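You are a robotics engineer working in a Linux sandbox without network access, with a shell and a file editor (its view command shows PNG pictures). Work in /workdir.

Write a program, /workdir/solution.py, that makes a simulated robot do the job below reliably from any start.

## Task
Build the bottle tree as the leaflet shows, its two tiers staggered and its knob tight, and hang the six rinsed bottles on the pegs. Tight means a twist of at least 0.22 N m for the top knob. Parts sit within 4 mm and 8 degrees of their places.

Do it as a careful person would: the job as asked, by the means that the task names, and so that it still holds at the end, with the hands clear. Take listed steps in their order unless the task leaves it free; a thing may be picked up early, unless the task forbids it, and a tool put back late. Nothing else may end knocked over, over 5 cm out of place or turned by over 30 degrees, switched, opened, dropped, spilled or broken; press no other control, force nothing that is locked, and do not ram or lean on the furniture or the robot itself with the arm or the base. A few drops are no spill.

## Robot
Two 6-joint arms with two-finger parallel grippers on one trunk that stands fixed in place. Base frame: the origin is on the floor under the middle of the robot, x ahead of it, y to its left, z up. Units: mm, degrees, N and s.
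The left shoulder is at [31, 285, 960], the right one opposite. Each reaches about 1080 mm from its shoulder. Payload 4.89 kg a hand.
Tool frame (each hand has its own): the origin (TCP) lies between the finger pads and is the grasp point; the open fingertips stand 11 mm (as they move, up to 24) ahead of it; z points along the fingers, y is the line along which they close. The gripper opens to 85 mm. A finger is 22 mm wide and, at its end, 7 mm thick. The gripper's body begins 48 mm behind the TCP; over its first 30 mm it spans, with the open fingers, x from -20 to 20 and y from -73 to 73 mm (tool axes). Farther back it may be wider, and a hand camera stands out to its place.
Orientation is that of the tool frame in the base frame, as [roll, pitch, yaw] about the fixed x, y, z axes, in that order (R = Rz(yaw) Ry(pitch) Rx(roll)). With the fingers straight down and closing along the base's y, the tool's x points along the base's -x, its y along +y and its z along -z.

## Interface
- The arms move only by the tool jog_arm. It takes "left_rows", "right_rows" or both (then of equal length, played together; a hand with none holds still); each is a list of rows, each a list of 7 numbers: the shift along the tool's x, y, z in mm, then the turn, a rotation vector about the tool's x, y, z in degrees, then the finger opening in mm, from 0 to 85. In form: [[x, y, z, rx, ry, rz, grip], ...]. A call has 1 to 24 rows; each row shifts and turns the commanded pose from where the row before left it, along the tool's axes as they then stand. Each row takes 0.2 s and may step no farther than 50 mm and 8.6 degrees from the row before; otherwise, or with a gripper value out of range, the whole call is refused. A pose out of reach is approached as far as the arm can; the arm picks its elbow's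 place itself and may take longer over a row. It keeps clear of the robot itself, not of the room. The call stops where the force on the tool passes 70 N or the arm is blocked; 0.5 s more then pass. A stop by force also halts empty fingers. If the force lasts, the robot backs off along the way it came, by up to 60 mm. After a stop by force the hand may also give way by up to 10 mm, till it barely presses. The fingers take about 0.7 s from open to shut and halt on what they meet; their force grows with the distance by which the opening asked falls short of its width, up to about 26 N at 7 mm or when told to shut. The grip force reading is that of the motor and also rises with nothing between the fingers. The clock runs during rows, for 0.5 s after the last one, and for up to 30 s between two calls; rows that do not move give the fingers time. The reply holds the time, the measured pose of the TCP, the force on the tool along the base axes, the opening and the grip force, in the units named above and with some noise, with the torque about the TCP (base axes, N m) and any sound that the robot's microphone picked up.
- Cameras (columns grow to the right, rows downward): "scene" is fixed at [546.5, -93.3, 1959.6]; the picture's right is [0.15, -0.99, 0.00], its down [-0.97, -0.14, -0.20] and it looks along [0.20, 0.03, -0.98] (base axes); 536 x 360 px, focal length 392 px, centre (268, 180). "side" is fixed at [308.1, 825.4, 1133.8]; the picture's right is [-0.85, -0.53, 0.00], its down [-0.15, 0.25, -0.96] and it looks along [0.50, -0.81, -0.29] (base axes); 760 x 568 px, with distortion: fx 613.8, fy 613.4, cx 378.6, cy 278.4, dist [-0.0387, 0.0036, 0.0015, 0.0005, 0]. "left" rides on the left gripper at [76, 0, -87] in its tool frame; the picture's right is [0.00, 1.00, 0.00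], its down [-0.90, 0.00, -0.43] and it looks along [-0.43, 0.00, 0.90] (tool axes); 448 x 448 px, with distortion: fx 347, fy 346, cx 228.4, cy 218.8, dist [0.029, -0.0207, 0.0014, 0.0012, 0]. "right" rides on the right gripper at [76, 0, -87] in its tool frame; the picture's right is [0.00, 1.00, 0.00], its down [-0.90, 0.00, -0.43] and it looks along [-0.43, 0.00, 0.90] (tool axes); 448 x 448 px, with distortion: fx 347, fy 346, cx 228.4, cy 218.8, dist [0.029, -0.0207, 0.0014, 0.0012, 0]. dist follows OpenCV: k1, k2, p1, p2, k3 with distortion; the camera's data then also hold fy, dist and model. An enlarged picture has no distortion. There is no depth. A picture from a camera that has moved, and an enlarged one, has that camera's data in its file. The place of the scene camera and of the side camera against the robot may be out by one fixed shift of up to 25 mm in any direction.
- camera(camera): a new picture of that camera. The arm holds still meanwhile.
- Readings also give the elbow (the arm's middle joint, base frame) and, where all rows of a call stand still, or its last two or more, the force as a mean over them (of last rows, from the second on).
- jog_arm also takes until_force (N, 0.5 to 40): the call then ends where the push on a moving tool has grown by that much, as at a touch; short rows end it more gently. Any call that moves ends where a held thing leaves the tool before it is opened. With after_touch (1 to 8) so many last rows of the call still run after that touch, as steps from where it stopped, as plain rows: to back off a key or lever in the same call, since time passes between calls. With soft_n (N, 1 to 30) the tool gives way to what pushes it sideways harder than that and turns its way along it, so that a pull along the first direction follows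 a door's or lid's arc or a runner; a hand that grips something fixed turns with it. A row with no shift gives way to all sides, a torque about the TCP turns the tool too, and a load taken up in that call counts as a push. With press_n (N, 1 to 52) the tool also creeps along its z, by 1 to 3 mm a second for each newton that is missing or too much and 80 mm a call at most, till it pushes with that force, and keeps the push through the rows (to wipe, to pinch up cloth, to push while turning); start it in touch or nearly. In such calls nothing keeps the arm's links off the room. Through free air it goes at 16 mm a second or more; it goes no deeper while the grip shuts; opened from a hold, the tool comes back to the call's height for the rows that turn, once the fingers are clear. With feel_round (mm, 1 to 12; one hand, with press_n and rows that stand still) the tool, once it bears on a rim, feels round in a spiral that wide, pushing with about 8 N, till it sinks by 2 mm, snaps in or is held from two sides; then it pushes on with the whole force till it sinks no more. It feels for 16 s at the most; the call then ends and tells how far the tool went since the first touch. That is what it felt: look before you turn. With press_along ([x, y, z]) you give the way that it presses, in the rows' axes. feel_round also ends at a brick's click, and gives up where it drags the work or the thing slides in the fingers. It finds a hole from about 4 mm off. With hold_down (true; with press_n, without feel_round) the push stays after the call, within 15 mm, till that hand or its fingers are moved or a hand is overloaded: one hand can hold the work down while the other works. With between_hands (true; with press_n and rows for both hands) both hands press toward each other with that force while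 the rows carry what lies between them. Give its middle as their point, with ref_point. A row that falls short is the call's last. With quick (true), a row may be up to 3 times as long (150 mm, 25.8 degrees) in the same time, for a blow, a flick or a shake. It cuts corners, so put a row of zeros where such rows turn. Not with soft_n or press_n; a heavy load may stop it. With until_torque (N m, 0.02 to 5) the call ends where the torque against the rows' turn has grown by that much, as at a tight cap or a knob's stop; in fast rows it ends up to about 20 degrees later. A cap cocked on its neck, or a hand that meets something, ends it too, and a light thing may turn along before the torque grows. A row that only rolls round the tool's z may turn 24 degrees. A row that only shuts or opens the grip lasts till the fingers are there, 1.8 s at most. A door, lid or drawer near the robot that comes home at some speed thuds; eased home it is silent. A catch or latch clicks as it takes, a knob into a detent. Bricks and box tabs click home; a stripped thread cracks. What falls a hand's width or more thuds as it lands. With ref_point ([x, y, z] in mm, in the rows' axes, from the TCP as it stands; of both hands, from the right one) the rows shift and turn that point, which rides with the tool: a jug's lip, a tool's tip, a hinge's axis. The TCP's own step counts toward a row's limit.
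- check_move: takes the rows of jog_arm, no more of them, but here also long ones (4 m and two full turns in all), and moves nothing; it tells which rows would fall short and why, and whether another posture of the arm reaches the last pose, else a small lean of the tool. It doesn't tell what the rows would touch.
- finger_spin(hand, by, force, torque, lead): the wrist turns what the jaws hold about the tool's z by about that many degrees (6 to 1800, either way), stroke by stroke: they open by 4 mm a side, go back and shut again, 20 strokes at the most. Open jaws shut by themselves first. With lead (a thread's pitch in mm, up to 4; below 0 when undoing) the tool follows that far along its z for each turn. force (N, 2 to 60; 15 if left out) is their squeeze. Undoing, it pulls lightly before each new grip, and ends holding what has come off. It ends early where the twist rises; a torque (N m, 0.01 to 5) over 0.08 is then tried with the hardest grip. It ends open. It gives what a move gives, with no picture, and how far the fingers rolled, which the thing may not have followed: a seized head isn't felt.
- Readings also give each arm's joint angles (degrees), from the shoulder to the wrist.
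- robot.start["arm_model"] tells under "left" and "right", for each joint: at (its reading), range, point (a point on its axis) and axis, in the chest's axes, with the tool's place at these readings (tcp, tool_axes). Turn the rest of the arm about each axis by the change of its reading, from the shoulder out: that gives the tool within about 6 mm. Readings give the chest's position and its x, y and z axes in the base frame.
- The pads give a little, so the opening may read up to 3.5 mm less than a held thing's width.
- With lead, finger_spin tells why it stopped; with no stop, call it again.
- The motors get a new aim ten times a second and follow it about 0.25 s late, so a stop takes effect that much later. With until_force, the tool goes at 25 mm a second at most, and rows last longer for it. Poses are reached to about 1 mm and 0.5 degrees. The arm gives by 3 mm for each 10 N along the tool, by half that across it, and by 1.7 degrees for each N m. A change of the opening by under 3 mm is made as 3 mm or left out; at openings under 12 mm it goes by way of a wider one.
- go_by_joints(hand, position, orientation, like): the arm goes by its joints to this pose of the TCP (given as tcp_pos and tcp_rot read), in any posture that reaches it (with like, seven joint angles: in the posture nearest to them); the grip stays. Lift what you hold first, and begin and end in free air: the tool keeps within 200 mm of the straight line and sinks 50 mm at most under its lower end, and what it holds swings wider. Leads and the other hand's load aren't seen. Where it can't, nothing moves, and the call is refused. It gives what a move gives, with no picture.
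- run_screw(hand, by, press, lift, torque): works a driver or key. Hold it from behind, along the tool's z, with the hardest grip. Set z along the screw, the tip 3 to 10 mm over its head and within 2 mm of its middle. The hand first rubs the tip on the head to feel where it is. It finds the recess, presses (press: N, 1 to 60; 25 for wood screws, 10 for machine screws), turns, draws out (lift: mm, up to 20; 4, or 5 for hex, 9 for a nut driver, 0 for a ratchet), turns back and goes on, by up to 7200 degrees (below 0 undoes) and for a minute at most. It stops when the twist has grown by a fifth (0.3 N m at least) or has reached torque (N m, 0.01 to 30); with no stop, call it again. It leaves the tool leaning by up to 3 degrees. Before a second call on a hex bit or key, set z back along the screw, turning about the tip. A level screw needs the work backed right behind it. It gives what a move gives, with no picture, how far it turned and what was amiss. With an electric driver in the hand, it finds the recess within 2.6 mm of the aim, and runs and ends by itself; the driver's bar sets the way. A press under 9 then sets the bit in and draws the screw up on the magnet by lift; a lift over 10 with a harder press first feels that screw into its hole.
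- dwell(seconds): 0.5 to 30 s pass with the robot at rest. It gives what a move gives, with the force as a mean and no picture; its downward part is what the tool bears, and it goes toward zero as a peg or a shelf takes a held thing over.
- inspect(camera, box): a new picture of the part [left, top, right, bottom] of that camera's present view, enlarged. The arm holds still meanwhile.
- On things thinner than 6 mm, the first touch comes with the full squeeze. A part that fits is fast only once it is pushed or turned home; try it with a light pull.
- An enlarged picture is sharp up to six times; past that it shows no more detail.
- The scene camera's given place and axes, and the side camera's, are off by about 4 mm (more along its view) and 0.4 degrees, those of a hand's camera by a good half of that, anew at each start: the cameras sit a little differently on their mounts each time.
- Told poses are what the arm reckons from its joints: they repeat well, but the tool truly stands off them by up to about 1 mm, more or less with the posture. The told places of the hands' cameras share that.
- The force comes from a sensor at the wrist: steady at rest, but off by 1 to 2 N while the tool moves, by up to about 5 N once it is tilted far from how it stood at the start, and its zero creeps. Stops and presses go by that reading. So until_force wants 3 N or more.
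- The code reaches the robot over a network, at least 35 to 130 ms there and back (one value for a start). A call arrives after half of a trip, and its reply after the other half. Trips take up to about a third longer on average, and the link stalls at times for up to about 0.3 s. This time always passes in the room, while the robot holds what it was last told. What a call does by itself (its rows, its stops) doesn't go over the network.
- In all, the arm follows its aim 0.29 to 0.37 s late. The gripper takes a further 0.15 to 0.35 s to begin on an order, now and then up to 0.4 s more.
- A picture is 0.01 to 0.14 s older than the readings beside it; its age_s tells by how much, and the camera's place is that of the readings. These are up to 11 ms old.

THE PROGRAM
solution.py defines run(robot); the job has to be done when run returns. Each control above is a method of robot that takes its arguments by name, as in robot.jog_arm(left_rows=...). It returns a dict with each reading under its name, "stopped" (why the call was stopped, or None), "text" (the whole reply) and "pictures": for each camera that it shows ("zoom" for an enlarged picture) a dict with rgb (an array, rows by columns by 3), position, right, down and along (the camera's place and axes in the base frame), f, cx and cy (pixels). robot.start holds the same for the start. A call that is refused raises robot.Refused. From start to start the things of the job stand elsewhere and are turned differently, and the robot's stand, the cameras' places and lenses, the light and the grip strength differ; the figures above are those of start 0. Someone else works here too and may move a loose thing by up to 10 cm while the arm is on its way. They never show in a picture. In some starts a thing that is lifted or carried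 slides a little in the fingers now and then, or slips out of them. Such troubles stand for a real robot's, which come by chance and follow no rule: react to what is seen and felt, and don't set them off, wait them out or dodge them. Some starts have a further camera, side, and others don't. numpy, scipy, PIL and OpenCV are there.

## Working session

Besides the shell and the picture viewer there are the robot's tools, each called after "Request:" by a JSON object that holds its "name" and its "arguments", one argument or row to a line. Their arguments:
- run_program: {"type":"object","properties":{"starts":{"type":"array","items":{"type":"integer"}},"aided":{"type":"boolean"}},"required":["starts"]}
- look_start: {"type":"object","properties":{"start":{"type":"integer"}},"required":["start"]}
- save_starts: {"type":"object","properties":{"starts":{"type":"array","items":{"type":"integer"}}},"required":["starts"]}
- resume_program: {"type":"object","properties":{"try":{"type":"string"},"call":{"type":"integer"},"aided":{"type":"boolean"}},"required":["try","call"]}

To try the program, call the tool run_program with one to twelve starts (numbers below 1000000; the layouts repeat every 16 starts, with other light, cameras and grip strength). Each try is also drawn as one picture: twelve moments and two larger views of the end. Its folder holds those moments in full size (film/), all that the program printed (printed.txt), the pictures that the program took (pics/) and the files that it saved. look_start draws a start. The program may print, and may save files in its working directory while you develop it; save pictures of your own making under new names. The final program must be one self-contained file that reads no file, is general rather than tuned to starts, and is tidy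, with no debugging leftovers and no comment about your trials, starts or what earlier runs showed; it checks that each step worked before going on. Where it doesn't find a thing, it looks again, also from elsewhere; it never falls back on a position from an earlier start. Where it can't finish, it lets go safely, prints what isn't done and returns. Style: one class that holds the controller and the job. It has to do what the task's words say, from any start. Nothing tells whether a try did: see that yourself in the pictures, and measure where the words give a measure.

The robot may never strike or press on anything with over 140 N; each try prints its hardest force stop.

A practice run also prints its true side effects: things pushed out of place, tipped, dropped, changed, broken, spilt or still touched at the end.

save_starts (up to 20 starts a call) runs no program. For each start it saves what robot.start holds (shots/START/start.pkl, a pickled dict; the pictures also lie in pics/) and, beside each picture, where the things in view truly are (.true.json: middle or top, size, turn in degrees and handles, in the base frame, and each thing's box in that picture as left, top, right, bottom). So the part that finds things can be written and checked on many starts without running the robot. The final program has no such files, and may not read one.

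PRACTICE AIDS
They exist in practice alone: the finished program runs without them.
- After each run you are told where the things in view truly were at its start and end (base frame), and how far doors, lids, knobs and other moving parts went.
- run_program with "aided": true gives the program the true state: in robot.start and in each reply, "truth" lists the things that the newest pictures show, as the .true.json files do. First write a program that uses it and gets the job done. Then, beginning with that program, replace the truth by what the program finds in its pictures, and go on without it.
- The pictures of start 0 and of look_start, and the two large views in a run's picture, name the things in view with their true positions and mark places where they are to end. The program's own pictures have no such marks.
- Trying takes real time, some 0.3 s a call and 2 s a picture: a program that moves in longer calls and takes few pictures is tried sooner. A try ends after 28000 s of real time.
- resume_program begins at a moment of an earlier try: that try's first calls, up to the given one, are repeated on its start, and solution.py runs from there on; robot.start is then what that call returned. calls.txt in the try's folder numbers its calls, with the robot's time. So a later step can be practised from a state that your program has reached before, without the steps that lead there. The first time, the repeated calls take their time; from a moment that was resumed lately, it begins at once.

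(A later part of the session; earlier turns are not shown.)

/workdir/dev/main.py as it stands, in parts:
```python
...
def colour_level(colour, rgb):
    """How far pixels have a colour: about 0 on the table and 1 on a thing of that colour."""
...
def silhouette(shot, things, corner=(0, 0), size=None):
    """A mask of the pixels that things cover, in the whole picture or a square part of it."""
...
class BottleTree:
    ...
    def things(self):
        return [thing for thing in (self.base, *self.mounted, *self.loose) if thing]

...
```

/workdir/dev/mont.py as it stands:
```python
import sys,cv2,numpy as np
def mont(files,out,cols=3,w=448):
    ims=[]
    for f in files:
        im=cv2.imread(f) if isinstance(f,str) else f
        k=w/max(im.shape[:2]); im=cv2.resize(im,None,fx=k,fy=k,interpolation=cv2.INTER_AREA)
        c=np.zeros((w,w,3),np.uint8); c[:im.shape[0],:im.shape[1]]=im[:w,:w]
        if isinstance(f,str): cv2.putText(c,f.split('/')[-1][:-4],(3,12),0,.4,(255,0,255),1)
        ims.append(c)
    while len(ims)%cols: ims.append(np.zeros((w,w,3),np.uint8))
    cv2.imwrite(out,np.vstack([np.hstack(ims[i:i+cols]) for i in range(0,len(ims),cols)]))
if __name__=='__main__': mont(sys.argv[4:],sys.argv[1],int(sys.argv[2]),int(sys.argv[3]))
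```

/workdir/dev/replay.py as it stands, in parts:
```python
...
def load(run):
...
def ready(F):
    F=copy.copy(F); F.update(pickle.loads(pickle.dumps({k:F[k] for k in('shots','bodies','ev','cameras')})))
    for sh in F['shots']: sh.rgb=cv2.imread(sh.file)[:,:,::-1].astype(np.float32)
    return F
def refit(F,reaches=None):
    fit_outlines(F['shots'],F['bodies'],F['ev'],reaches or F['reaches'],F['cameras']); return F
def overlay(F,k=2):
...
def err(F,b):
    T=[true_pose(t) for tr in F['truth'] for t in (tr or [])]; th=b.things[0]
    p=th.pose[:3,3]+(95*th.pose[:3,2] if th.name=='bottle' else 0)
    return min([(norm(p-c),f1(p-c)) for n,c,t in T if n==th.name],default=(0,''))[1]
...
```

```bash
cd /workdir; sed -n 1000,1200p dev/main.py; cat dev/hook.py dev/h_full.py dev/mk.sh dev/ed.py
```

```text
                self.survey(name)
                self.pick(self.best_plan(name, carrier.pose @ place, hands))
                self.put(carrier, carrier.pose @ place)
                felt_home = True
            except RuntimeError as trouble:
                print(f"{name}: {trouble}")
                self.let_go()
                self.track()
            thing = make_thing(name, carrier.pose @ place)
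            if felt_home or self.missing(name):
                self.mounted.append(thing)
                if self.in_place(thing):
                    return thing
                self.mounted.pop()
                self.find_loose("scene")
                if felt_home and self.missing(name):
                    self.mounted.append(thing)
                    return thing
        raise RuntimeError(f"a {name} could not be put in its place")

    # ------------------------------------------------------------ the knob

    def plan_stroke(self, knob):
        """The hand, grasp and range of headings with the longest free turn about the knob."""
        headings = np.arange(-360, 361, 5)
        strokes = []
        for hand, lean, flip in product(SIDE, (0, 5, 10, 15, 20, 25), (0, 180)):
            grasp = rise(29) @ leaning(lean, flip)
            tools = pose(knob.pose[:3, 3]) @ spin(headings) @ grasp
            stations = [(tools, 54), (rise(KNOB_START - knob.pose[2, 3] + self.table - 9) @ tools, 54),
                        (tools @ rise(-30), 54)]
            rods = self.obstacles(hand)
            joints, reserve = solve_arm(hand, tools)
            free = np.isfinite(self.strain(hand, stations, rods[rods[:, 2] < knob.pose[2, 3] - 1], self.table))
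            free &= (reserve > 8) & (abs(np.gradient(joints[:, 5])) < 15)
            edges = np.flatnonzero(np.diff(np.r_[False, free, False])).reshape(-1, 2)
            for low, high in edges:
                sweep = min(headings[high - 1] - headings[low], 190)
                middle = (headings[high - 1] + headings[low]) / 2
                strokes.append(Record(hand=hand, grasp=grasp, sweep=sweep, start=middle + sweep / 2,
                                      merit=sweep - 2 * lean - flip / 20))
        strokes = [stroke for stroke in strokes if stroke.sweep >= 30]
        if not strokes:
            raise RuntimeError("no hand can turn the knob")
        return max(strokes, key=lambda stroke: stroke.merit)

    def tighten(self, knob):
        """Screws the knob down, stroke by stroke, till the twist at rest shows that it is tight."""
        stroke = self.plan_stroke(knob)
        hand, end = stroke.hand, stroke.start - stroke.sweep
        axis, turned, twists = self.base.pose[:3, 3] * (X + Y), 0.0, []

        def tools(headings, turns):
            height = np.maximum(knob.pose[2, 3] - PITCH * turns / 360, self.table + STACK[-1][1])
            return pose(axis + np.multiply.outer(height, Z)) @ spin(headings) @ stroke.grasp

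        def heading():
            x, y, _ = (self.tool(hand) @ inv(stroke.grasp))[:3, 0]
            middle = stroke.start - stroke.sweep / 2
            return (np.degrees(np.arctan2(y, x)) - middle + 180) % 360 - 180 + middle

        def swing(goal, step, **options):
            headings = np.linspace(heading(), goal, int(abs(goal - heading()) / step) + 2)
            path = tools(headings, turned + (stroke.start - headings) * self.holds(hand, knob))
            return self.follow(hand, np.r_[[self.tool(hand)], path[1:]], **options)

        def twist():
            self.readings = self.robot.dwell(seconds=0.5)
            return self.readings[hand + "_moment"][2]

        def is_tight(idle):
            return any(felt - idle > limit for felt, limit in zip(sorted(twists)[::-1], TIGHT_TWISTS))

        self.opening[hand] = 54.0
        self.travel(hand, tools(stroke.start, 0) @ rise(-30))
        self.settle(hand, tools(stroke.start, 0) @ rise(-30))
        ready = self.line(hand, tools(stroke.start, 0), 10, until_force=7)
        bearing = False
        for _ in range(int(360 * 9 / stroke.sweep) if ready else 0):
            self.settle(hand, tools(stroke.start, turned), 1.5)
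            idle = twist()
            self.grip(hand, 30)
            if not self.holds(hand, knob):
                break
            for _ in range(30):
                if heading() < end + 4 or is_tight(idle):
                    break
                if bearing:
                    swing(heading() - 4, 5)
                elif not swing(end, 5, until_torque=0.2):
                    # The hand swings back after such a stop, which may undo the knob a little.
                    twists, bearing = [], True
                    continue
                twists.append(twist())
                if len(twists) > 3 or not bearing:
                    bearing = max(twists[-4:]) - idle > BEARING_TWIST
            turned += stroke.start - heading()
            self.grip(hand, 54)
            if bearing and is_tight(twist()):
                self.tight = True
                break
            if not swing(stroke.start, 22, quick=True):
                break
        self.grip(hand, 54)
        self.line(hand, self.tool(hand) @ rise(-BACK_OFF), 20)

    # ------------------------------------------------------------ the steps

    def reach_to(self, hand, seat):
        return norm((seat @ rise(190))[:3, 3] - shoulder(hand))

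    def build(self):
        """Threads sleeves and tiers on the post; the peg farthest from both arms goes on top."""
        def farthest(turn):
            pegs = self.base.pose @ rise(STACK[1][1]) @ spin(turn) @ PEGS
            return max(min(self.reach_to(hand, peg) for hand in SIDE) for peg in pegs)

        turn = min((0, 60), key=farthest)
        for name, height in STACK[:-1]:
            self.mount(name, self.base, rise(height) @ spin(turn))
            turn += 60 * (name == "tier")
            print(f"The {name} is on.")

    def fasten(self):
        """Sets the knob on its stud and screws it down on the upper tier."""
        knob = self.mount("knob", self.base, rise(KNOB_START))
        for _ in range(3):
            try:
                self.tighten(knob)
            except RuntimeError as trouble:
                print(f"knob: {trouble}")
            knob.pose = self.base.pose @ rise(STACK[-1][1])
            self.track()
            if self.tight and self.in_place(knob, 3):
                print("The knob is tight.")
                return
            self.tight, knob.pose = False, knob.pose @ rise(5)
            if not self.in_place(knob, 9):
                self.mounted.pop()
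                knob = self.mount("knob", self.base, rise(KNOB_START))
        raise RuntimeError("the knob does not get tight")

    def hang(self):
        """Fills the lower tier's pegs, then the upper one's, the far pegs first."""
        tiers = [thing for thing in self.mounted if thing.name == "tier"]
        places = [(tier, peg) for tier in tiers for peg in sorted(PEGS, key=lambda at: -(tier.pose @ at)[0, 3])]
        for count, (tier, peg) in enumerate(places):
            bias = [np.subtract(*(self.reach_to(hand, each.pose @ at) ** 8 for hand in SIDE))
                    for each, at in places[count:]]
            on_left = sum(middle_of(thing)[1] > self.base.pose[1, 3]
                          for thing in self.loose if thing.name == "bottle")
            self.mount("bottle", tier, peg, ["left" if sorted(bias).index(bias[0]) < on_left else "right"])
            print(f"Bottle {count + 1} hangs.")

    def run(self):
        try:
            self.calibrate()
            self.build()
            self.fasten()
            self.hang()
            print("The bottle tree is built and holds the six bottles.")
        except RuntimeError as trouble:
            print(f"Stopped: {trouble}.")
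            with suppress(RuntimeError):
                self.let_go()
                self.park()
            hung = sum(thing.name == "bottle" for thing in self.mounted)
            print(f"Not done: {len(STACK) - len(self.mounted) + hung} parts are not on the post, the knob is "
                  f"{'' if self.tight else 'not '}tight, {KINDS['bottle'].count - hung} bottles do not hang.")


def run(robot):
    BottleTree(robot).run()


# ======================= development hook (not part of the final program)
import pickle, sys, time
def true_pose(t):
    c=np.array(t['centre']); n=t['name']
    if 'wine' in n: return 'bottle',c,t
    if 'tier' in n: return 'tier',(pose(c)@spin(t['yaw'])@pose((-23,0,-49)))[:3,3],t
    for k,h in(('base',94),('sleeve',20),('knob',16.5)):
        if k in n: return k,c-h*Z,t
    return None,None,t
def f1(v): return '('+' '.join(f'{x:.1f}' for x in np.ravel(v))+')'
class Spy:
    def __init__(s,r): s.r=r; s.start=r.start; s.Refused=r.Refused; s.truth=r.start.get('truth'); s.n=0; s.log=open('moves.txt','w',buffering=1)
    def __getattr__(s,name):
        def call(**k):
            out=getattr(s.r,name)(**k); s.n+=1
            if name=='inspect': s.truth=out.get('truth'); s.truths[s.n]=s.truth
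            else:
                h=s.h='left' if 'left_rows' in k else 'right' if 'right_rows' in k else s.h; rows=k.get(h+'_rows',[])
                fr=sys._getframe(1); names=[]
                while fr and len(names)<4: names.append(fr.f_code.co_name); fr=fr.f_back
                extra=out['text'].split('chest axes')[-1].split(']]')[-1].strip()[:200]
                if 'tighten' in names: extra+=' '+str([(t['name'][-4:],t['yaw']) for t in out.get('truth') or [] if 'knob' in t['name'] or 'base' in t['name']])
                if 'hear' in out['text'] or 'sound' in out['text']: extra+=' SOUND '+' '.join(l for l in out['text'].split('\n') if 'hear' in l or 'sound' in l)[:120]
                print(s.n,out['clock'],h[0],'<'.join(n for n in names if n not in('follow','require')),len(rows),f1(out[h+'_tcp_pos']),'F',f1(out[h+'_wrist_force']),'M',out[h+'_moment'],'g',out[h+'_opening'],(out['stopped'] or '')[:70] if not extra else '',extra,file=s.log)
            return out
        return call
    truths={}; h='left'
class Dev(BottleTree):
    nfit=0
    def take(s,name,*a):
        shot=BottleTree.take(s,name,*a); shot.call=s.robot.n; shot.pic=len(s.robot.truths)-1; shot.name=name; return shot
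    def fit(s,shots,bodies,reaches=(8,5,3,2,1.2),cameras=()):
        who=sys._getframe(1).f_code.co_name; s.nfit+=1
        ev=s.things()+([s.held.thing] if s.held else [])
        keep=[sh.rgb for sh in shots]; allt={id(t):t for t in ev+[t for b in bodies for t,_ in b.starts]}.values(); kinds=[t.kind for t in allt]
        for sh in shots: sh.rgb=None
        for t in allt: t.kind=None
        with open('fits.pkl','ab') as f: pickle.dump(dict(n=s.nfit,who=who,shots=shots,bodies=bodies,ev=ev,reaches=reaches,cameras=cameras,truth=[s.robot.truths.get(sh.call) for sh in shots]),f)
        for sh,r in zip(shots,keep): sh.rgb=r
        for t,k in zip(allt,kinds): t.kind=k
        BottleTree.fit(s,shots,bodies,reaches,cameras)
        T=[true_pose(t) for sh in shots for t in (s.robot.truths.get(sh.call) or [])]
        for b in bodies:
            th=b.things[0]; p=th.pose[:3,3]+(95*th.pose[:3,2] if th.name=='bottle' else 0); yaw=np.degrees(np.arctan2(th.pose[1,0],th.pose[0,0]))
            e=min([(norm(p-c),f1(p-c)+(f' yaw {(yaw-t["yaw"]+30)%60-30:.1f}' if n in('base','tier') else '')) for n,c,t in T if n==th.name],default=(0,''))[1]
            d=inv(b.frame)@th.pose@inv(b.starts[0][1])@b.frame
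            print(f'  fit{s.nfit} {who} {th.name} seen {b.seen} sup {b.support:.2f} at {f1(p)} moved {f1(offset(np.eye(4),d))} err {e}',file=s.robot.log)
def run(robot):
    t=time.time(); Dev(Spy(robot)).run(); print('real',round(time.time()-t),'cpu',round(time.process_time()))
#!/bin/sh
cd /workdir; cat dev/main.py dev/hook.py dev/${1:-h_full.py} > solution.py; python3 -c "import solution"; date
"usage: from ed import *; rep(old,new); fn(name,newsrc); save()"
import re
P='/workdir/dev/main.py'; S=[open(P).read()]
def rep(a,b):
    assert S[0].count(a)==1,(S[0].count(a),a); S[0]=S[0].replace(a,b)
def fn(name,new):
    m=re.search(r'^( *)def '+name+r'\(',S[0],re.M) if not name.startswith('.') else re.search(r'^(    )def '+name[1:]+r'\(',S[0],re.M)
    ind=len(m.group(1)); lines=S[0][m.start():].split('\n'); n=1
    while n<len(lines) and (not lines[n].strip() or len(lines[n])-len(lines[n].lstrip())>ind): n+=1
    while not lines[n-1].strip(): n-=1
    new=new.strip('\n')
    if not new: 
        while not lines[n].strip(): n+=1
    S[0]=S[0][:m.start()]+'\n'.join(([new] if new else [])+lines[n:])
def save(): open(P,'w').write(S[0]); compile(S[0],P,'exec')
```

```bash
cd /workdir; ls runs | tail -30; grep -n tighten runs/013_start43/moves.txt | tail -30
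```

```text
004_start0
005_start13
006_start13
007_start13
008_start13
009_start13
010_start18
010_start25
010_start28
010_start29
011_start16
011_start22
011_start29
012_start32
012_start33
012_start34
012_start35
012_start36
012_start37
012_start38
012_start39
013_start39
013_start40
013_start41
013_start42
013_start43
013_start44
013_start45
013_start46
013_start47
294:286 464.1 r grip<tighten<fasten 1 (903.4 -59.7 946.7) F (0.1 0.6 0.8) M [-0.04, 0.03, 0.02] g 54.3   [('base', -78.0), ('knob', -153.0)]
295:287 466.2 r swing<tighten<fasten 7 (902.6 -56.5 946.8) F (-0.2 -0.2 0.7) M [0.01, 0.0, -0.03] g 54.3   [('base', -78.0), ('knob', -153.0)]
296:288 467.2 r line<settle<tighten 1 (902.4 -58.0 946.6) F (0.4 -0.7 0.7) M [0.09, 0.1, 0.01] g 54.3   [('base', -78.0), ('knob', -153.0)]
297:289 468.3 r twist<tighten<fasten<run 0 (902.5 -58.0 946.6) F (0.5 -0.9 0.6) M [0.12, 0.11, 0.03] g 54.3   [('base', -78.0), ('knob', -153.0)]
298:290 469.6 r grip<tighten<fasten 1 (902.8 -57.7 946.7) F (-2.7 -1.1 1.4) M [0.08, 0.09, -0.01] g 40.1   [('base', -78.0), ('knob', -153.0)]
299:291 475.2 r swing<tighten<fasten 24 (903.5 -59.2 945.8) F (1.7 -2.7 0.4) M [0.04, -0.04, 0.09] g 40.1   [('base', -78.0), ('knob', 91.0)]
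300:292 476.8 r swing<tighten<fasten 4 (903.3 -59.5 945.7) F (1.0 -2.3 -0.2) M [0.0, 0.05, 0.04] g 40.1   [('base', -78.0), ('knob', 72.0)]
301:293 477.9 r twist<tighten<fasten<run 0 (903.3 -59.5 945.7) F (0.2 -2.5 -0.3) M [0.0, -0.01, 0.02] g 40.1   [('base', -78.0), ('knob', 72.0)]
302:294 479.5 r grip<tighten<fasten 1 (903.2 -58.8 945.6) F (-0.4 0.4 -0.1) M [-0.03, -0.07, 0.04] g 54.0   [('base', -78.0), ('knob', 72.0)]
303:295 481.8 r swing<tighten<fasten 7 (902.5 -57.4 946.9) F (0.8 0.0 0.0) M [0.02, 0.14, 0.03] g 54.0   [('base', -78.0), ('knob', 72.0)]
304:296 482.9 r twist<tighten<fasten<run 0 (902.6 -57.4 946.7) F (1.0 -0.4 0.8) M [0.05, 0.17, 0.03] g 54.0   [('base', -78.0), ('knob', 72.0)]
305:297 484.3 r grip<tighten<fasten 1 (902.5 -57.4 946.9) F (0.3 -1.0 0.6) M [0.13, 0.14, 0.02] g 39.5   [('base', -78.0), ('knob', 71.0)]
306:298 489.9 r swing<tighten<fasten 24 (903.6 -59.3 946.4) F (0.9 -2.3 1.3) M [0.07, 0.07, 0.13] g 39.5   [('base', -78.0), ('knob', -48.0)]
307:299 491.3 r swing<tighten<fasten 3 (903.5 -59.5 946.3) F (-1.2 -3.6 0.8) M [-0.01, -0.02, 0.25] g 39.5   [('base', -78.0), ('knob', -62.0)]
308:300 492.4 r twist<tighten<fasten<run 0 (903.4 -59.5 946.3) F (-0.2 -2.7 0.6) M [-0.02, -0.02, 0.23] g 39.5   [('base', -78.0), ('knob', -62.0)]
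309:301 493.7 r grip<tighten<fasten 1 (902.9 -58.4 945.9) F (-0.3 0.0 0.6) M [0.05, -0.01, 0.06] g 54.3   [('base', -78.0), ('knob', -62.0)]
310:302 494.8 r twist<tighten<fasten<run 0 (902.9 -58.4 946.0) F (-0.3 0.2 0.1) M [0.02, -0.03, 0.06] g 54.3   [('base', -78.0), ('knob', -62.0)]
311:303 497.0 r swing<tighten<fasten 7 (903.3 -58.0 945.5) F (0.2 -1.1 -0.1) M [0.15, 0.08, -0.01] g 54.3   [('base', -78.0), ('knob', -62.0)]
312:304 498.1 r twist<tighten<fasten<run 0 (903.4 -57.8 945.2) F (0.2 -0.8 0.1) M [0.11, 0.07, 0.01] g 54.3   [('base', -78.0), ('knob', -62.0)]
313:305 499.4 r grip<tighten<fasten 1 (902.9 -58.1 945.4) F (-2.2 -0.6 -0.1) M [0.17, 0.13, 0.0] g 40.1   [('base', -78.0), ('knob', -62.0)]
314:306 500.4 r swing<tighten<fasten 1 (902.9 -58.3 945.4) F (-1.3 -1.7 0.2) M [-0.01, 0.23, 0.28] g 40.1   [('base', -78.0), ('knob', -66.0)]
315:307 501.5 r twist<tighten<fasten<run 0 (902.9 -58.3 945.4) F (-1.8 -1.4 -0.1) M [-0.03, 0.13, 0.27] g 40.1   [('base', -78.0), ('knob', -66.0)]
316:308 502.4 r swing<tighten<fasten 1 (903.0 -58.2 945.4) F (-0.6 -1.9 0.5) M [0.12, 0.25, 0.41] g 40.1   [('base', -78.0), ('knob', -69.0)]
317:309 503.5 r twist<tighten<fasten<run 0 (903.0 -58.1 945.4) F (0.0 -2.6 0.5) M [0.26, 0.18, 0.37] g 40.1   [('base', -78.0), ('knob', -69.0)]
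318:310 504.6 r swing<tighten<fasten 1 (902.9 -57.7 945.3) F (1.7 -0.8 0.5) M [0.16, 0.07, 0.45] g 40.1   [('base', -78.0), ('knob', -71.0)]
319:311 505.7 r twist<tighten<fasten<run 0 (902.9 -57.7 945.3) F (1.1 -0.9 1.6) M [0.07, -0.06, 0.4] g 40.1   [('base', -78.0), ('knob', -71.0)]
320:312 507.1 r grip<tighten<fasten 1 (902.9 -57.7 945.3) F (0.2 -1.4 0.5) M [0.19, 0.07, 0.03] g 54.0   [('base', -78.0), ('knob', -71.0)]
321:313 508.1 r twist<tighten<fasten<run 0 (902.9 -57.8 945.3) F (-0.1 -0.8 0.4) M [0.11, 0.02, 0.01] g 54.0   [('base', -78.0), ('knob', -71.0)]
322:314 509.1 r grip<tighten<fasten 1 (902.9 -57.8 945.3) F (0.3 -0.9 0.9) M [0.09, 0.07, 0.03] g 54.0   [('base', -78.0), ('knob', -71.0)]
323:315 510.6 r line<tighten<fasten 4 (898.3 -77.9 1001.0) F (0.6 -1.3 -0.1) M [0.22, 0.13, 0.05] g 54.0   [('base', -78.0), ('knob', -71.0)]
```

```bash
cd /workdir; cat dev/replay.py dev/rf.py dev/st.py; ls runs/013_start42 runs/013_start42/film; cat runs/013_start42/printed.txt | tail -20; grep -n "pick bottle" runs/013_start42/moves.txt
```

```text
import pickle,glob,sys,json,copy
sys.path.insert(0,'/workdir/dev')
import main; from main import *
import mont
exec(open('/workdir/dev/hook.py').read().split('class Spy')[0])
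def load(run):
    d=glob.glob(f'/workdir/runs/{run}')[0]; out=[]
    pics=sorted(glob.glob(d+'/pics/*_zoom.json'),key=lambda f:int(f.split('/')[-1].split('_')[0])); J=[json.load(open(f)) for f in pics]
    with open(d+'/fits.pkl','rb') as f:
        while True:
            try: F=pickle.load(f)
            except EOFError: break
            for b in F['bodies']:
                if not isinstance(b.starts[0],tuple): b.starts=list(zip(b.things,b.starts))
            for t in F['ev']+[t for b in F['bodies'] for t,_ in b.starts]: t.kind=KINDS[t.name]
            for sh in F['shots']:
                c=[(int(p.split('/')[-1].split('_')[0]),p) for p,j in zip(pics,J) if abs(j['f']-sh.f)<.11 and norm(j['position']-sh.told[:3,3])<.12 and norm(j['along']-sh.told[:3,2])<3e-4 and abs(j['cx']-.5-sh.centre[0])<.11]
                k=getattr(sh,'pic',None)
                sh.file=pics[k][:-4]+'png' if k is not None else min(c,key=lambda c:abs(c[0]-sh.call))[1][:-4]+'png'
            out.append(F)
    return out
def ready(F):
    F=copy.copy(F); F.update(pickle.loads(pickle.dumps({k:F[k] for k in('shots','bodies','ev','cameras')})))
    for sh in F['shots']: sh.rgb=cv2.imread(sh.file)[:,:,::-1].astype(np.float32)
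    return F
def refit(F,reaches=None):
    fit_outlines(F['shots'],F['bodies'],F['ev'],reaches or F['reaches'],F['cameras']); return F
def overlay(F,k=2):
    ims=[]
    for sh in F['shots']:
        im=cv2.resize(sh.rgb[:,:,::-1].astype(np.uint8),None,fx=k,fy=k)
        for b in F['bodies']:
            for th in b.things:
                P,N=outline(sh,th,[o for o in F['ev'] if o is not th])
                if not len(P): continue
                px,dp=project(sh,P); sc=sh.f/np.median(dp); m,ok=find_edges(sh,th.kind.colour,px,N,np.clip(max(1.2,2*th.kind.haze)*sc,2.5,45))
                for p,a,o in zip(px,m,ok): cv2.circle(im,tuple(int(round(v*k+(k-1)/2)) for v in p),2,(255,255,0) if o and abs(a)<max(1.2,max(.6,th.kind.haze)*sc) else (255,0,255),-1)
        ims.append(im)
    return ims
def err(F,b):
    T=[true_pose(t) for tr in F['truth'] for t in (tr or [])]; th=b.things[0]
    p=th.pose[:3,3]+(95*th.pose[:3,2] if th.name=='bottle' else 0)
    return min([(norm(p-c),f1(p-c)) for n,c,t in T if n==th.name],default=(0,''))[1]
if __name__=='__main__':
    L=load(sys.argv[1]); ims=[]
    for n in sys.argv[2:]:
        F=refit(ready(L[int(n)-1])); print(n,F['who'],[(b.things[0].name,b.seen,round(b.support,2)) for b in F['bodies']]); ims+=overlay(F)
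    mont.mont(ims,'/tmp/a.png',min(len(ims),3 if len(ims)<10 else 5),560 if len(ims)<10 else 380)
"rf.py runs who kind : refit logged fits"
from replay import *
for run in sys.argv[1].split(','):
    L=load(run); k=0
    for F in L:
        if F['who'] in sys.argv[2].split(',') and F['bodies'][0].things[0].name in sys.argv[3].split(','):
            k+=1
            if len(sys.argv)>4 and k>int(sys.argv[4]): break
            F=refit(ready(F)); print(run,F['n'],F['who'],[(b.things[0].name,b.seen,float(round(b.support,2)),err(F,b)) for b in F['bodies']])
"st.py glob : stats of logged fits"
import sys,glob,re,numpy as np,collections
D=collections.defaultdict(list)
for f in sorted(sum([glob.glob(f'/workdir/runs/{g}/moves.txt') for g in sys.argv[1].split(',')],[])):
    for l in open(f):
        m=re.match(r' +fit(\d+) (\w+) (\w+) seen (\d+) sup ([\d.]+) at \((.*?)\) moved \((.*?)\) err ?(?:\((.*?)\))?',l)
        if m: D[m[2],m[3]].append((float(m[5]),int(m[4]),f.split('/')[-2][4:].replace('start','')+':'+m[1],np.array(m[7].split(),float),np.array((m[8] or '0 0 0').split(),float)))
for k,v in sorted(D.items()):
    if len(sys.argv)>2 and k[0] not in sys.argv[2].split(','): continue
    v.sort(key=lambda x:x[0]); mv=np.abs([x[3] for x in v]); e=np.abs([x[4] for x in v])
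    print(k,len(v),'sup med %.2f'%v[len(v)//2][0],'low',[(x[0],x[2]) for x in v[:4]],'minseen',min(x[1] for x in v),'\n     moved90',np.percentile(mv,90,axis=0).round(1),'max',mv.max(0),'err90',np.percentile(e,90,axis=0).round(1))
runs/013_start42:
calls.txt
film
film.png
fits.pkl
moves.txt
pics
printed.txt
solution.py

runs/013_start42/film:
00_0s.png
01_24s.png
02_52s.png
03_89s.png
04_114s.png
05_143s.png
06_182s.png
07_230s.png
08_289s.png
09_401s.png
10_494s.png
11_594s.png
sleeve: the sleeve is no longer where it was
The sleeve is on.
The tier is on.
The sleeve is on.
The tier is on.
The knob is tight.
bottle: the bottle is no longer where it was
bottle: the bottle is no longer where it was
bottle: the bottle is no longer where it was
bottle: the bottle is no longer where it was
bottle: the bottle is no longer where it was
Stopped: a bottle could not be put in its place.
Not done: 0 parts are not on the post, the knob is tight, 6 bottles do not hang.
real 2963 cpu 18
472:  fit188 pick bottle seen 158 sup 0.46 at (739.7 -322.6 772.5) moved (8.3 -0.6 -0.1 0.0 0.0 0.3) err (7.7 0.4 -0.5)
489:  fit203 pick bottle seen 158 sup 0.41 at (739.9 -322.6 772.5) moved (8.4 -0.6 -0.1 0.0 0.0 0.4) err (7.9 0.4 -0.5)
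506:  fit218 pick bottle seen 157 sup 0.38 at (739.1 -322.9 772.6) moved (7.6 -0.8 -0.1 0.0 0.0 0.1) err (7.1 0.1 -0.4)
523:  fit233 pick bottle seen 158 sup 0.41 at (739.3 -322.6 772.5) moved (7.7 -0.6 -0.1 0.0 0.0 0.3) err (7.3 0.4 -0.5)
540:  fit248 pick bottle seen 157 sup 0.41 at (737.5 -322.5 772.5) moved (6.1 -0.4 -0.1 0.0 0.1 0.3) err (5.5 0.5 -0.5)
```

View /workdir/start0/pics/000_side.png

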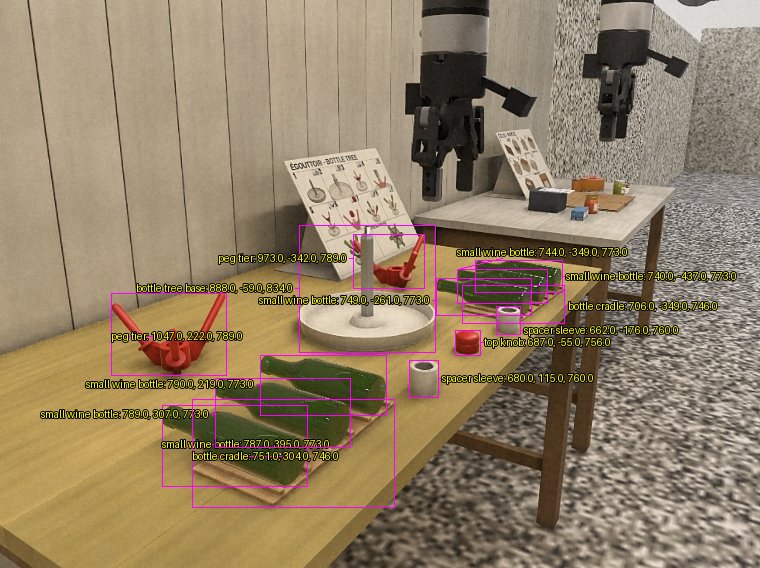

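```bash
cd /workdir/dev; python3 - <<'E'
from replay import *
L=load('013_start42')
F=ready(L[187]); ims=[cv2.resize(F['shots'][0].rgb[:,:,::-1].astype(np.uint8),None,fx=2,fy=2)]
ims+=overlay(F)
lv=colour_level('green',F['shots'][0].rgb); ims.append(cv2.cvtColor(cv2.resize(((lv+.1)/1.4*255).astype(np.uint8),None,fx=2,fy=2),cv2.COLOR_GRAY2BGR))
F=refit(F); ims+=overlay(F)
mont.mont(ims,'/tmp/a.png',2,800)
print(F['shots'][0].rgb.shape)
E
```

```text
(448, 448, 3)
```

View /tmp/a.png

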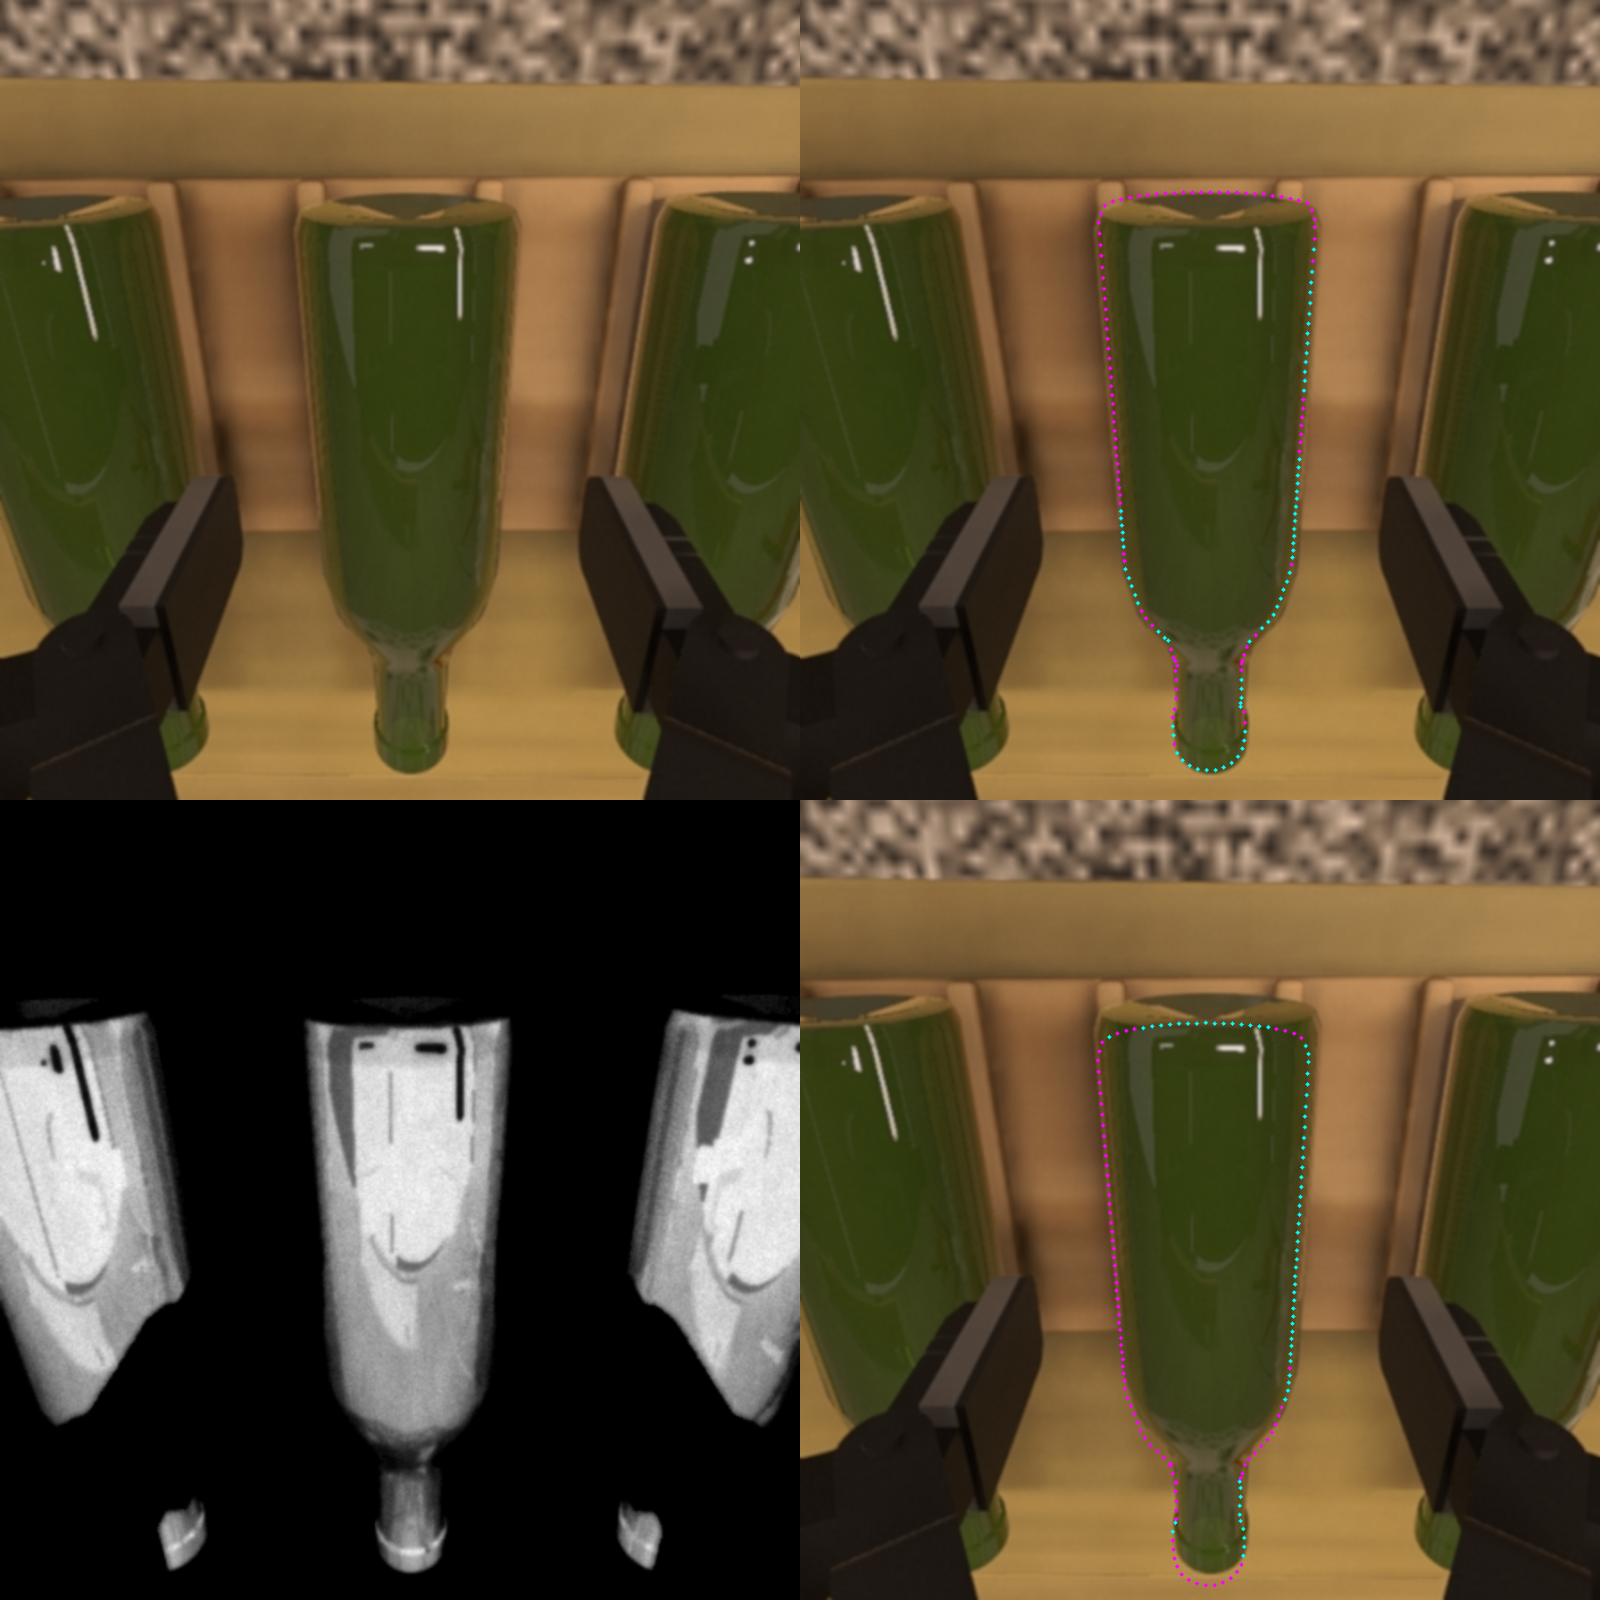

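```bash
cd /workdir/dev; cat > wb.py <<'E'
from replay import *
import os
runs=sorted(os.path.basename(d) for d in glob.glob('/workdir/runs/01[23]_*'))
for run in runs:
    L=load(run); F=[F for F in L if F['who']=='calibrate'][-1]; F=refit(ready(F)); base=F['bodies'][0].things[0]
    out={}
    for sh in F['shots']:
        m=silhouette(sh,[base]); 
        if m.mean()<.02 or m.mean()>.9: continue
        if sh.f>1000 and sh.name!='scene': continue
        ins=cv2.erode(m,np.ones((7,7)))>0; ring=(cv2.dilate(m,np.ones((41,41)))-cv2.dilate(m,np.ones((15,15))))>0
        a=np.median(sh.rgb[ins],0); b=np.median(sh.rgb[ring],0)
        out.setdefault(sh.name,[]).append([a[0]/a[1],a[2]/a[1],b[0]/b[1],b[2]/b[1]])
    print(run,' | '.join(k[0]+' '+' '.join(f'{x:.2f}' for x in np.median(v,0))+f' sd{np.std(v,0)[:2].max():.2f}' for k,v in out.items()))
E
python3 wb.py
```

```text
012_start32 s 1.06 0.86 1.18 0.58 sd0.00 | l 1.11 0.85 1.24 0.56 sd0.01 | r 1.06 0.85 1.18 0.56 sd0.00
012_start33 s 1.04 0.90 1.15 0.61 sd0.00 | l 1.10 0.84 1.22 0.56 sd0.00 | r 1.06 0.86 1.17 0.57 sd0.00
012_start34 s 1.04 0.92 1.15 0.63 sd0.00 | l 1.02 0.93 1.13 0.63 sd0.01 | r 1.05 0.92 1.16 0.62 sd0.00
012_start35 s 1.03 0.89 1.14 0.59 sd0.00 | l 1.05 0.88 1.16 0.58 sd0.00 | r 1.07 0.88 1.19 0.58 sd0.00
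012_start36 s 1.08 0.89 1.19 0.57 sd0.00 | l 1.11 0.86 1.23 0.55 sd0.00 | r 1.10 0.86 1.22 0.55 sd0.00
012_start37 s 1.04 0.88 1.16 0.59 sd0.00 | l 0.99 0.93 1.10 0.62 sd0.00 | r 1.06 0.89 1.18 0.60 sd0.00
012_start38 s 1.08 0.86 1.19 0.57 sd0.00 | l 1.07 0.86 1.20 0.56 sd0.01 | r 1.08 0.87 1.20 0.57 sd0.00
012_start39 s 1.05 0.91 1.18 0.60 sd0.00 | l 1.08 0.89 1.23 0.59 sd0.02 | r 1.09 0.87 1.27 0.56 sd0.04
013_start39 s 1.05 0.91 1.18 0.60 sd0.00 | l 1.08 0.90 1.23 0.58 sd0.02 | r 1.10 0.87 1.27 0.56 sd0.04
013_start40 s 1.09 0.86 1.21 0.57 sd0.00 | l 1.11 0.87 1.22 0.57 sd0.00 | r 1.10 0.85 1.22 0.55 sd0.00
013_start41 s 1.06 0.88 1.16 0.60 sd0.00 | l 1.04 0.88 1.15 0.59 sd0.00 | r 1.04 0.88 1.15 0.59 sd0.00
013_start42 s 1.12 0.86 1.24 0.60 sd0.00 | l 1.14 0.84 1.26 0.55 sd0.00 | r 1.17 0.84 1.29 0.54 sd0.00
013_start43 s 1.01 0.96 1.10 0.68 sd0.00 | l 1.01 0.95 1.12 0.64 sd0.00 | r 1.01 0.95 1.12 0.63 sd0.00
013_start44 s 1.06 0.87 1.19 0.57 sd0.00 | l 1.11 0.84 1.24 0.54 sd0.01 | r 1.04 0.89 1.16 0.57 sd0.01
013_start45 s 1.04 0.91 1.15 0.61 sd0.00 | l 1.07 0.90 1.19 0.60 sd0.00 | r 1.06 0.91 1.18 0.60 sd0.00
013_start46 s 1.08 0.86 1.19 0.56 sd0.00 | l 1.07 0.85 1.19 0.55 sd0.00 | r 1.08 0.85 1.20 0.55 sd0.00
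013_start47 s 1.04 0.94 1.16 0.62 sd0.00 | l 1.07 0.89 1.18 0.58 sd0.00 | r 1.06 0.92 1.18 0.60 sd0.00
```

```bash
cd /workdir/dev; nproc; cat > batch.py <<'E'
"batch.py glob who kinds [white r,b] : refit all logged fits with current main.py and white balance; stats"
from replay import *
import os,collections,multiprocessing as mp
def gains(L,white):
    F=[F for F in L if F['who']=='calibrate'][-1]; F=refit(ready(F)); base=F['bodies'][0].things[0]; out={}
    for sh in F['shots']:
        m=silhouette(sh,[base])>0
        if m.any(): out.setdefault(sh.name,[]).append(sh.rgb[m])
    return {k:(lambda c:np.array(white)*c[1]/c if white else np.ones(3))(np.median(np.concatenate(v),0)).astype(np.float32) for k,v in out.items()}
def prep(F,G):
    F=ready(F)
    for sh in F['shots']: sh.rgb=sh.rgb*G[sh.name]
    if F['who']=='in_place':
        th=F['bodies'][0].things[0]; th.kind=Record(**{**vars(th.kind),'groups':th.kind.marks})
    return F
def work(a):
    run,who,kinds,white=a; L=load(run); G=gains(L,white); R=[]
    for F in L:
        if F['who'] in who and F['bodies'][0].things[0].name in kinds:
            F=refit(prep(F,G)); b=F['bodies'][0]; e=err(F,b)
            R.append((F['who'],b.things[0].name,b.support,run[4:].replace('start','')+':'+str(F['n']),np.array(e.strip('()').split() or [0,0,0],float)))
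    return R
if __name__=='__main__':
    runs=sorted(os.path.basename(d) for g in sys.argv[1].split(',') for d in glob.glob('/workdir/runs/'+g))
    white=None
    if len(sys.argv)>4: r,b=map(float,sys.argv[4].split(',')); white=(r,1,b)
    with mp.Pool(4) as p: R=sum(p.map(work,[(r,sys.argv[2].split(','),sys.argv[3].split(','),white) for r in runs]),[])
    D=collections.defaultdict(list)
    for r in R: D[r[:2]].append(r[2:])
    for k,v in sorted(D.items()):
        v.sort(key=lambda x:x[0]); e=np.abs([x[2] for x in v]); s=[x[0] for x in v]
        print(k,len(v),'sup 10/50%',np.percentile(s,[10,50]).round(2),'low',' '.join(f'{x[0]:.2f}@{x[1]}' for x in v[:7]),'err50',np.median(e,0).round(1),'err90',np.percentile(e,90,axis=0).round(1))
E
export OMP_NUM_THREADS=1 OPENBLAS_NUM_THREADS=1; time python3 batch.py '01[23]_*' pick,measure_hold,in_place,confirm bottle;  python3 batch.py '01[23]_*' pick,measure_hold,in_place,confirm bottle 1.04,0.89; python3 batch.py '01[23]_*' pick,measure_hold,in_place,confirm bottle 0.98,0.89
```

```text
2
('confirm', 'bottle') 111 sup 10/50% [0.83 0.95] low 0.77@42:29 0.77@37:15 0.78@42:13 0.78@43:18 0.79@42:14 0.80@42:17 0.81@43:14 err50 [1.4 0.7 0.4] err90 [3.  1.8 0.8]
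('in_place', 'bottle') 47 sup 10/50% [0.39 0.86] low 0.00@42:190 0.00@42:205 0.00@42:220 0.00@42:235 0.00@42:250 0.65@40:98 0.67@44:98 err50 [0.8 0.7 0.9] err90 [93.  69.9 56.9]
('measure_hold', 'bottle') 99 sup 10/50% [0.73 0.82] low 0.60@46:91 0.67@46:92 0.70@39:82 0.71@43:82 0.72@43:90 0.73@35:91 0.73@34:76 err50 [0.8 0.5 1.1] err90 [1.8 1.4 2.3]
('pick', 'bottle') 92 sup 10/50% [0.66 0.87] low 0.38@42:218 0.41@42:233 0.41@42:248 0.41@42:203 0.46@42:188 0.64@44:111 0.65@39:96 err50 [0.8 0.6 0.3] err90 [1.9 1.5 0.9]
('confirm', 'bottle') 111 sup 10/50% [0.88 0.93] low 0.77@37:15 0.81@41:14 0.81@37:13 0.81@43:18 0.85@41:15 0.86@41:13 0.86@42:13 err50 [1.3 0.7 0.3] err90 [2.9 1.8 0.8]
('in_place', 'bottle') 47 sup 10/50% [0.41 0.8 ] low 0.00@42:190 0.00@42:205 0.00@42:220 0.00@42:235 0.00@42:250 0.68@44:98 0.69@46:115 err50 [0.9 0.7 0.9] err90 [93.  70.  56.9]
('measure_hold', 'bottle') 99 sup 10/50% [0.72 0.81] low 0.61@46:91 0.67@46:92 0.69@36:76 0.69@36:85 0.69@34:76 0.70@33:94 0.70@36:77 err50 [0.9 0.6 1.1] err90 [1.9 1.5 2.2]
('pick', 'bottle') 92 sup 10/50% [0.76 0.9 ] low 0.64@33:117 0.65@39:96 0.66@44:96 0.67@36:107 0.69@44:111 0.71@39:112 0.71@37:104 err50 [0.8 0.8 0.2] err90 [1.8 1.4 0.9]
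('confirm', 'bottle') 111 sup 10/50% [0.71 0.78] low 0.50@41:17 0.53@47:15 0.55@46:15 0.61@47:14 0.63@47:18 0.63@34:13 0.64@32:10 err50 [1.4 0.9 0.3] err90 [3.1 2.  0.8]
('in_place', 'bottle') 47 sup 10/50% [0.31 0.64] low 0.03@42:190 0.03@42:220 0.03@42:250 0.03@42:235 0.04@42:205 0.50@39:110 0.53@39:114 err50 [1.  0.8 1.1] err90 [92.6 70.9 58.2]
('measure_hold', 'bottle') 99 sup 10/50% [0.57 0.67] low 0.51@32:109 0.52@36:77 0.53@44:108 0.53@36:76 0.53@35:91 0.54@39:109 0.54@44:103 err50 [1.3 0.6 1.4] err90 [2.3 1.7 2.6]
('pick', 'bottle') 92 sup 10/50% [0.61 0.8 ] low 0.51@33:117 0.56@33:93 0.59@46:104 0.59@43:111 0.59@39:112 0.59@46:98 0.60@38:118 err50 [0.6 0.8 0.2] err90 [1.6 1.6 1. ]
real	0m12.872s
user	0m24.108s
sys	0m0.786s
```

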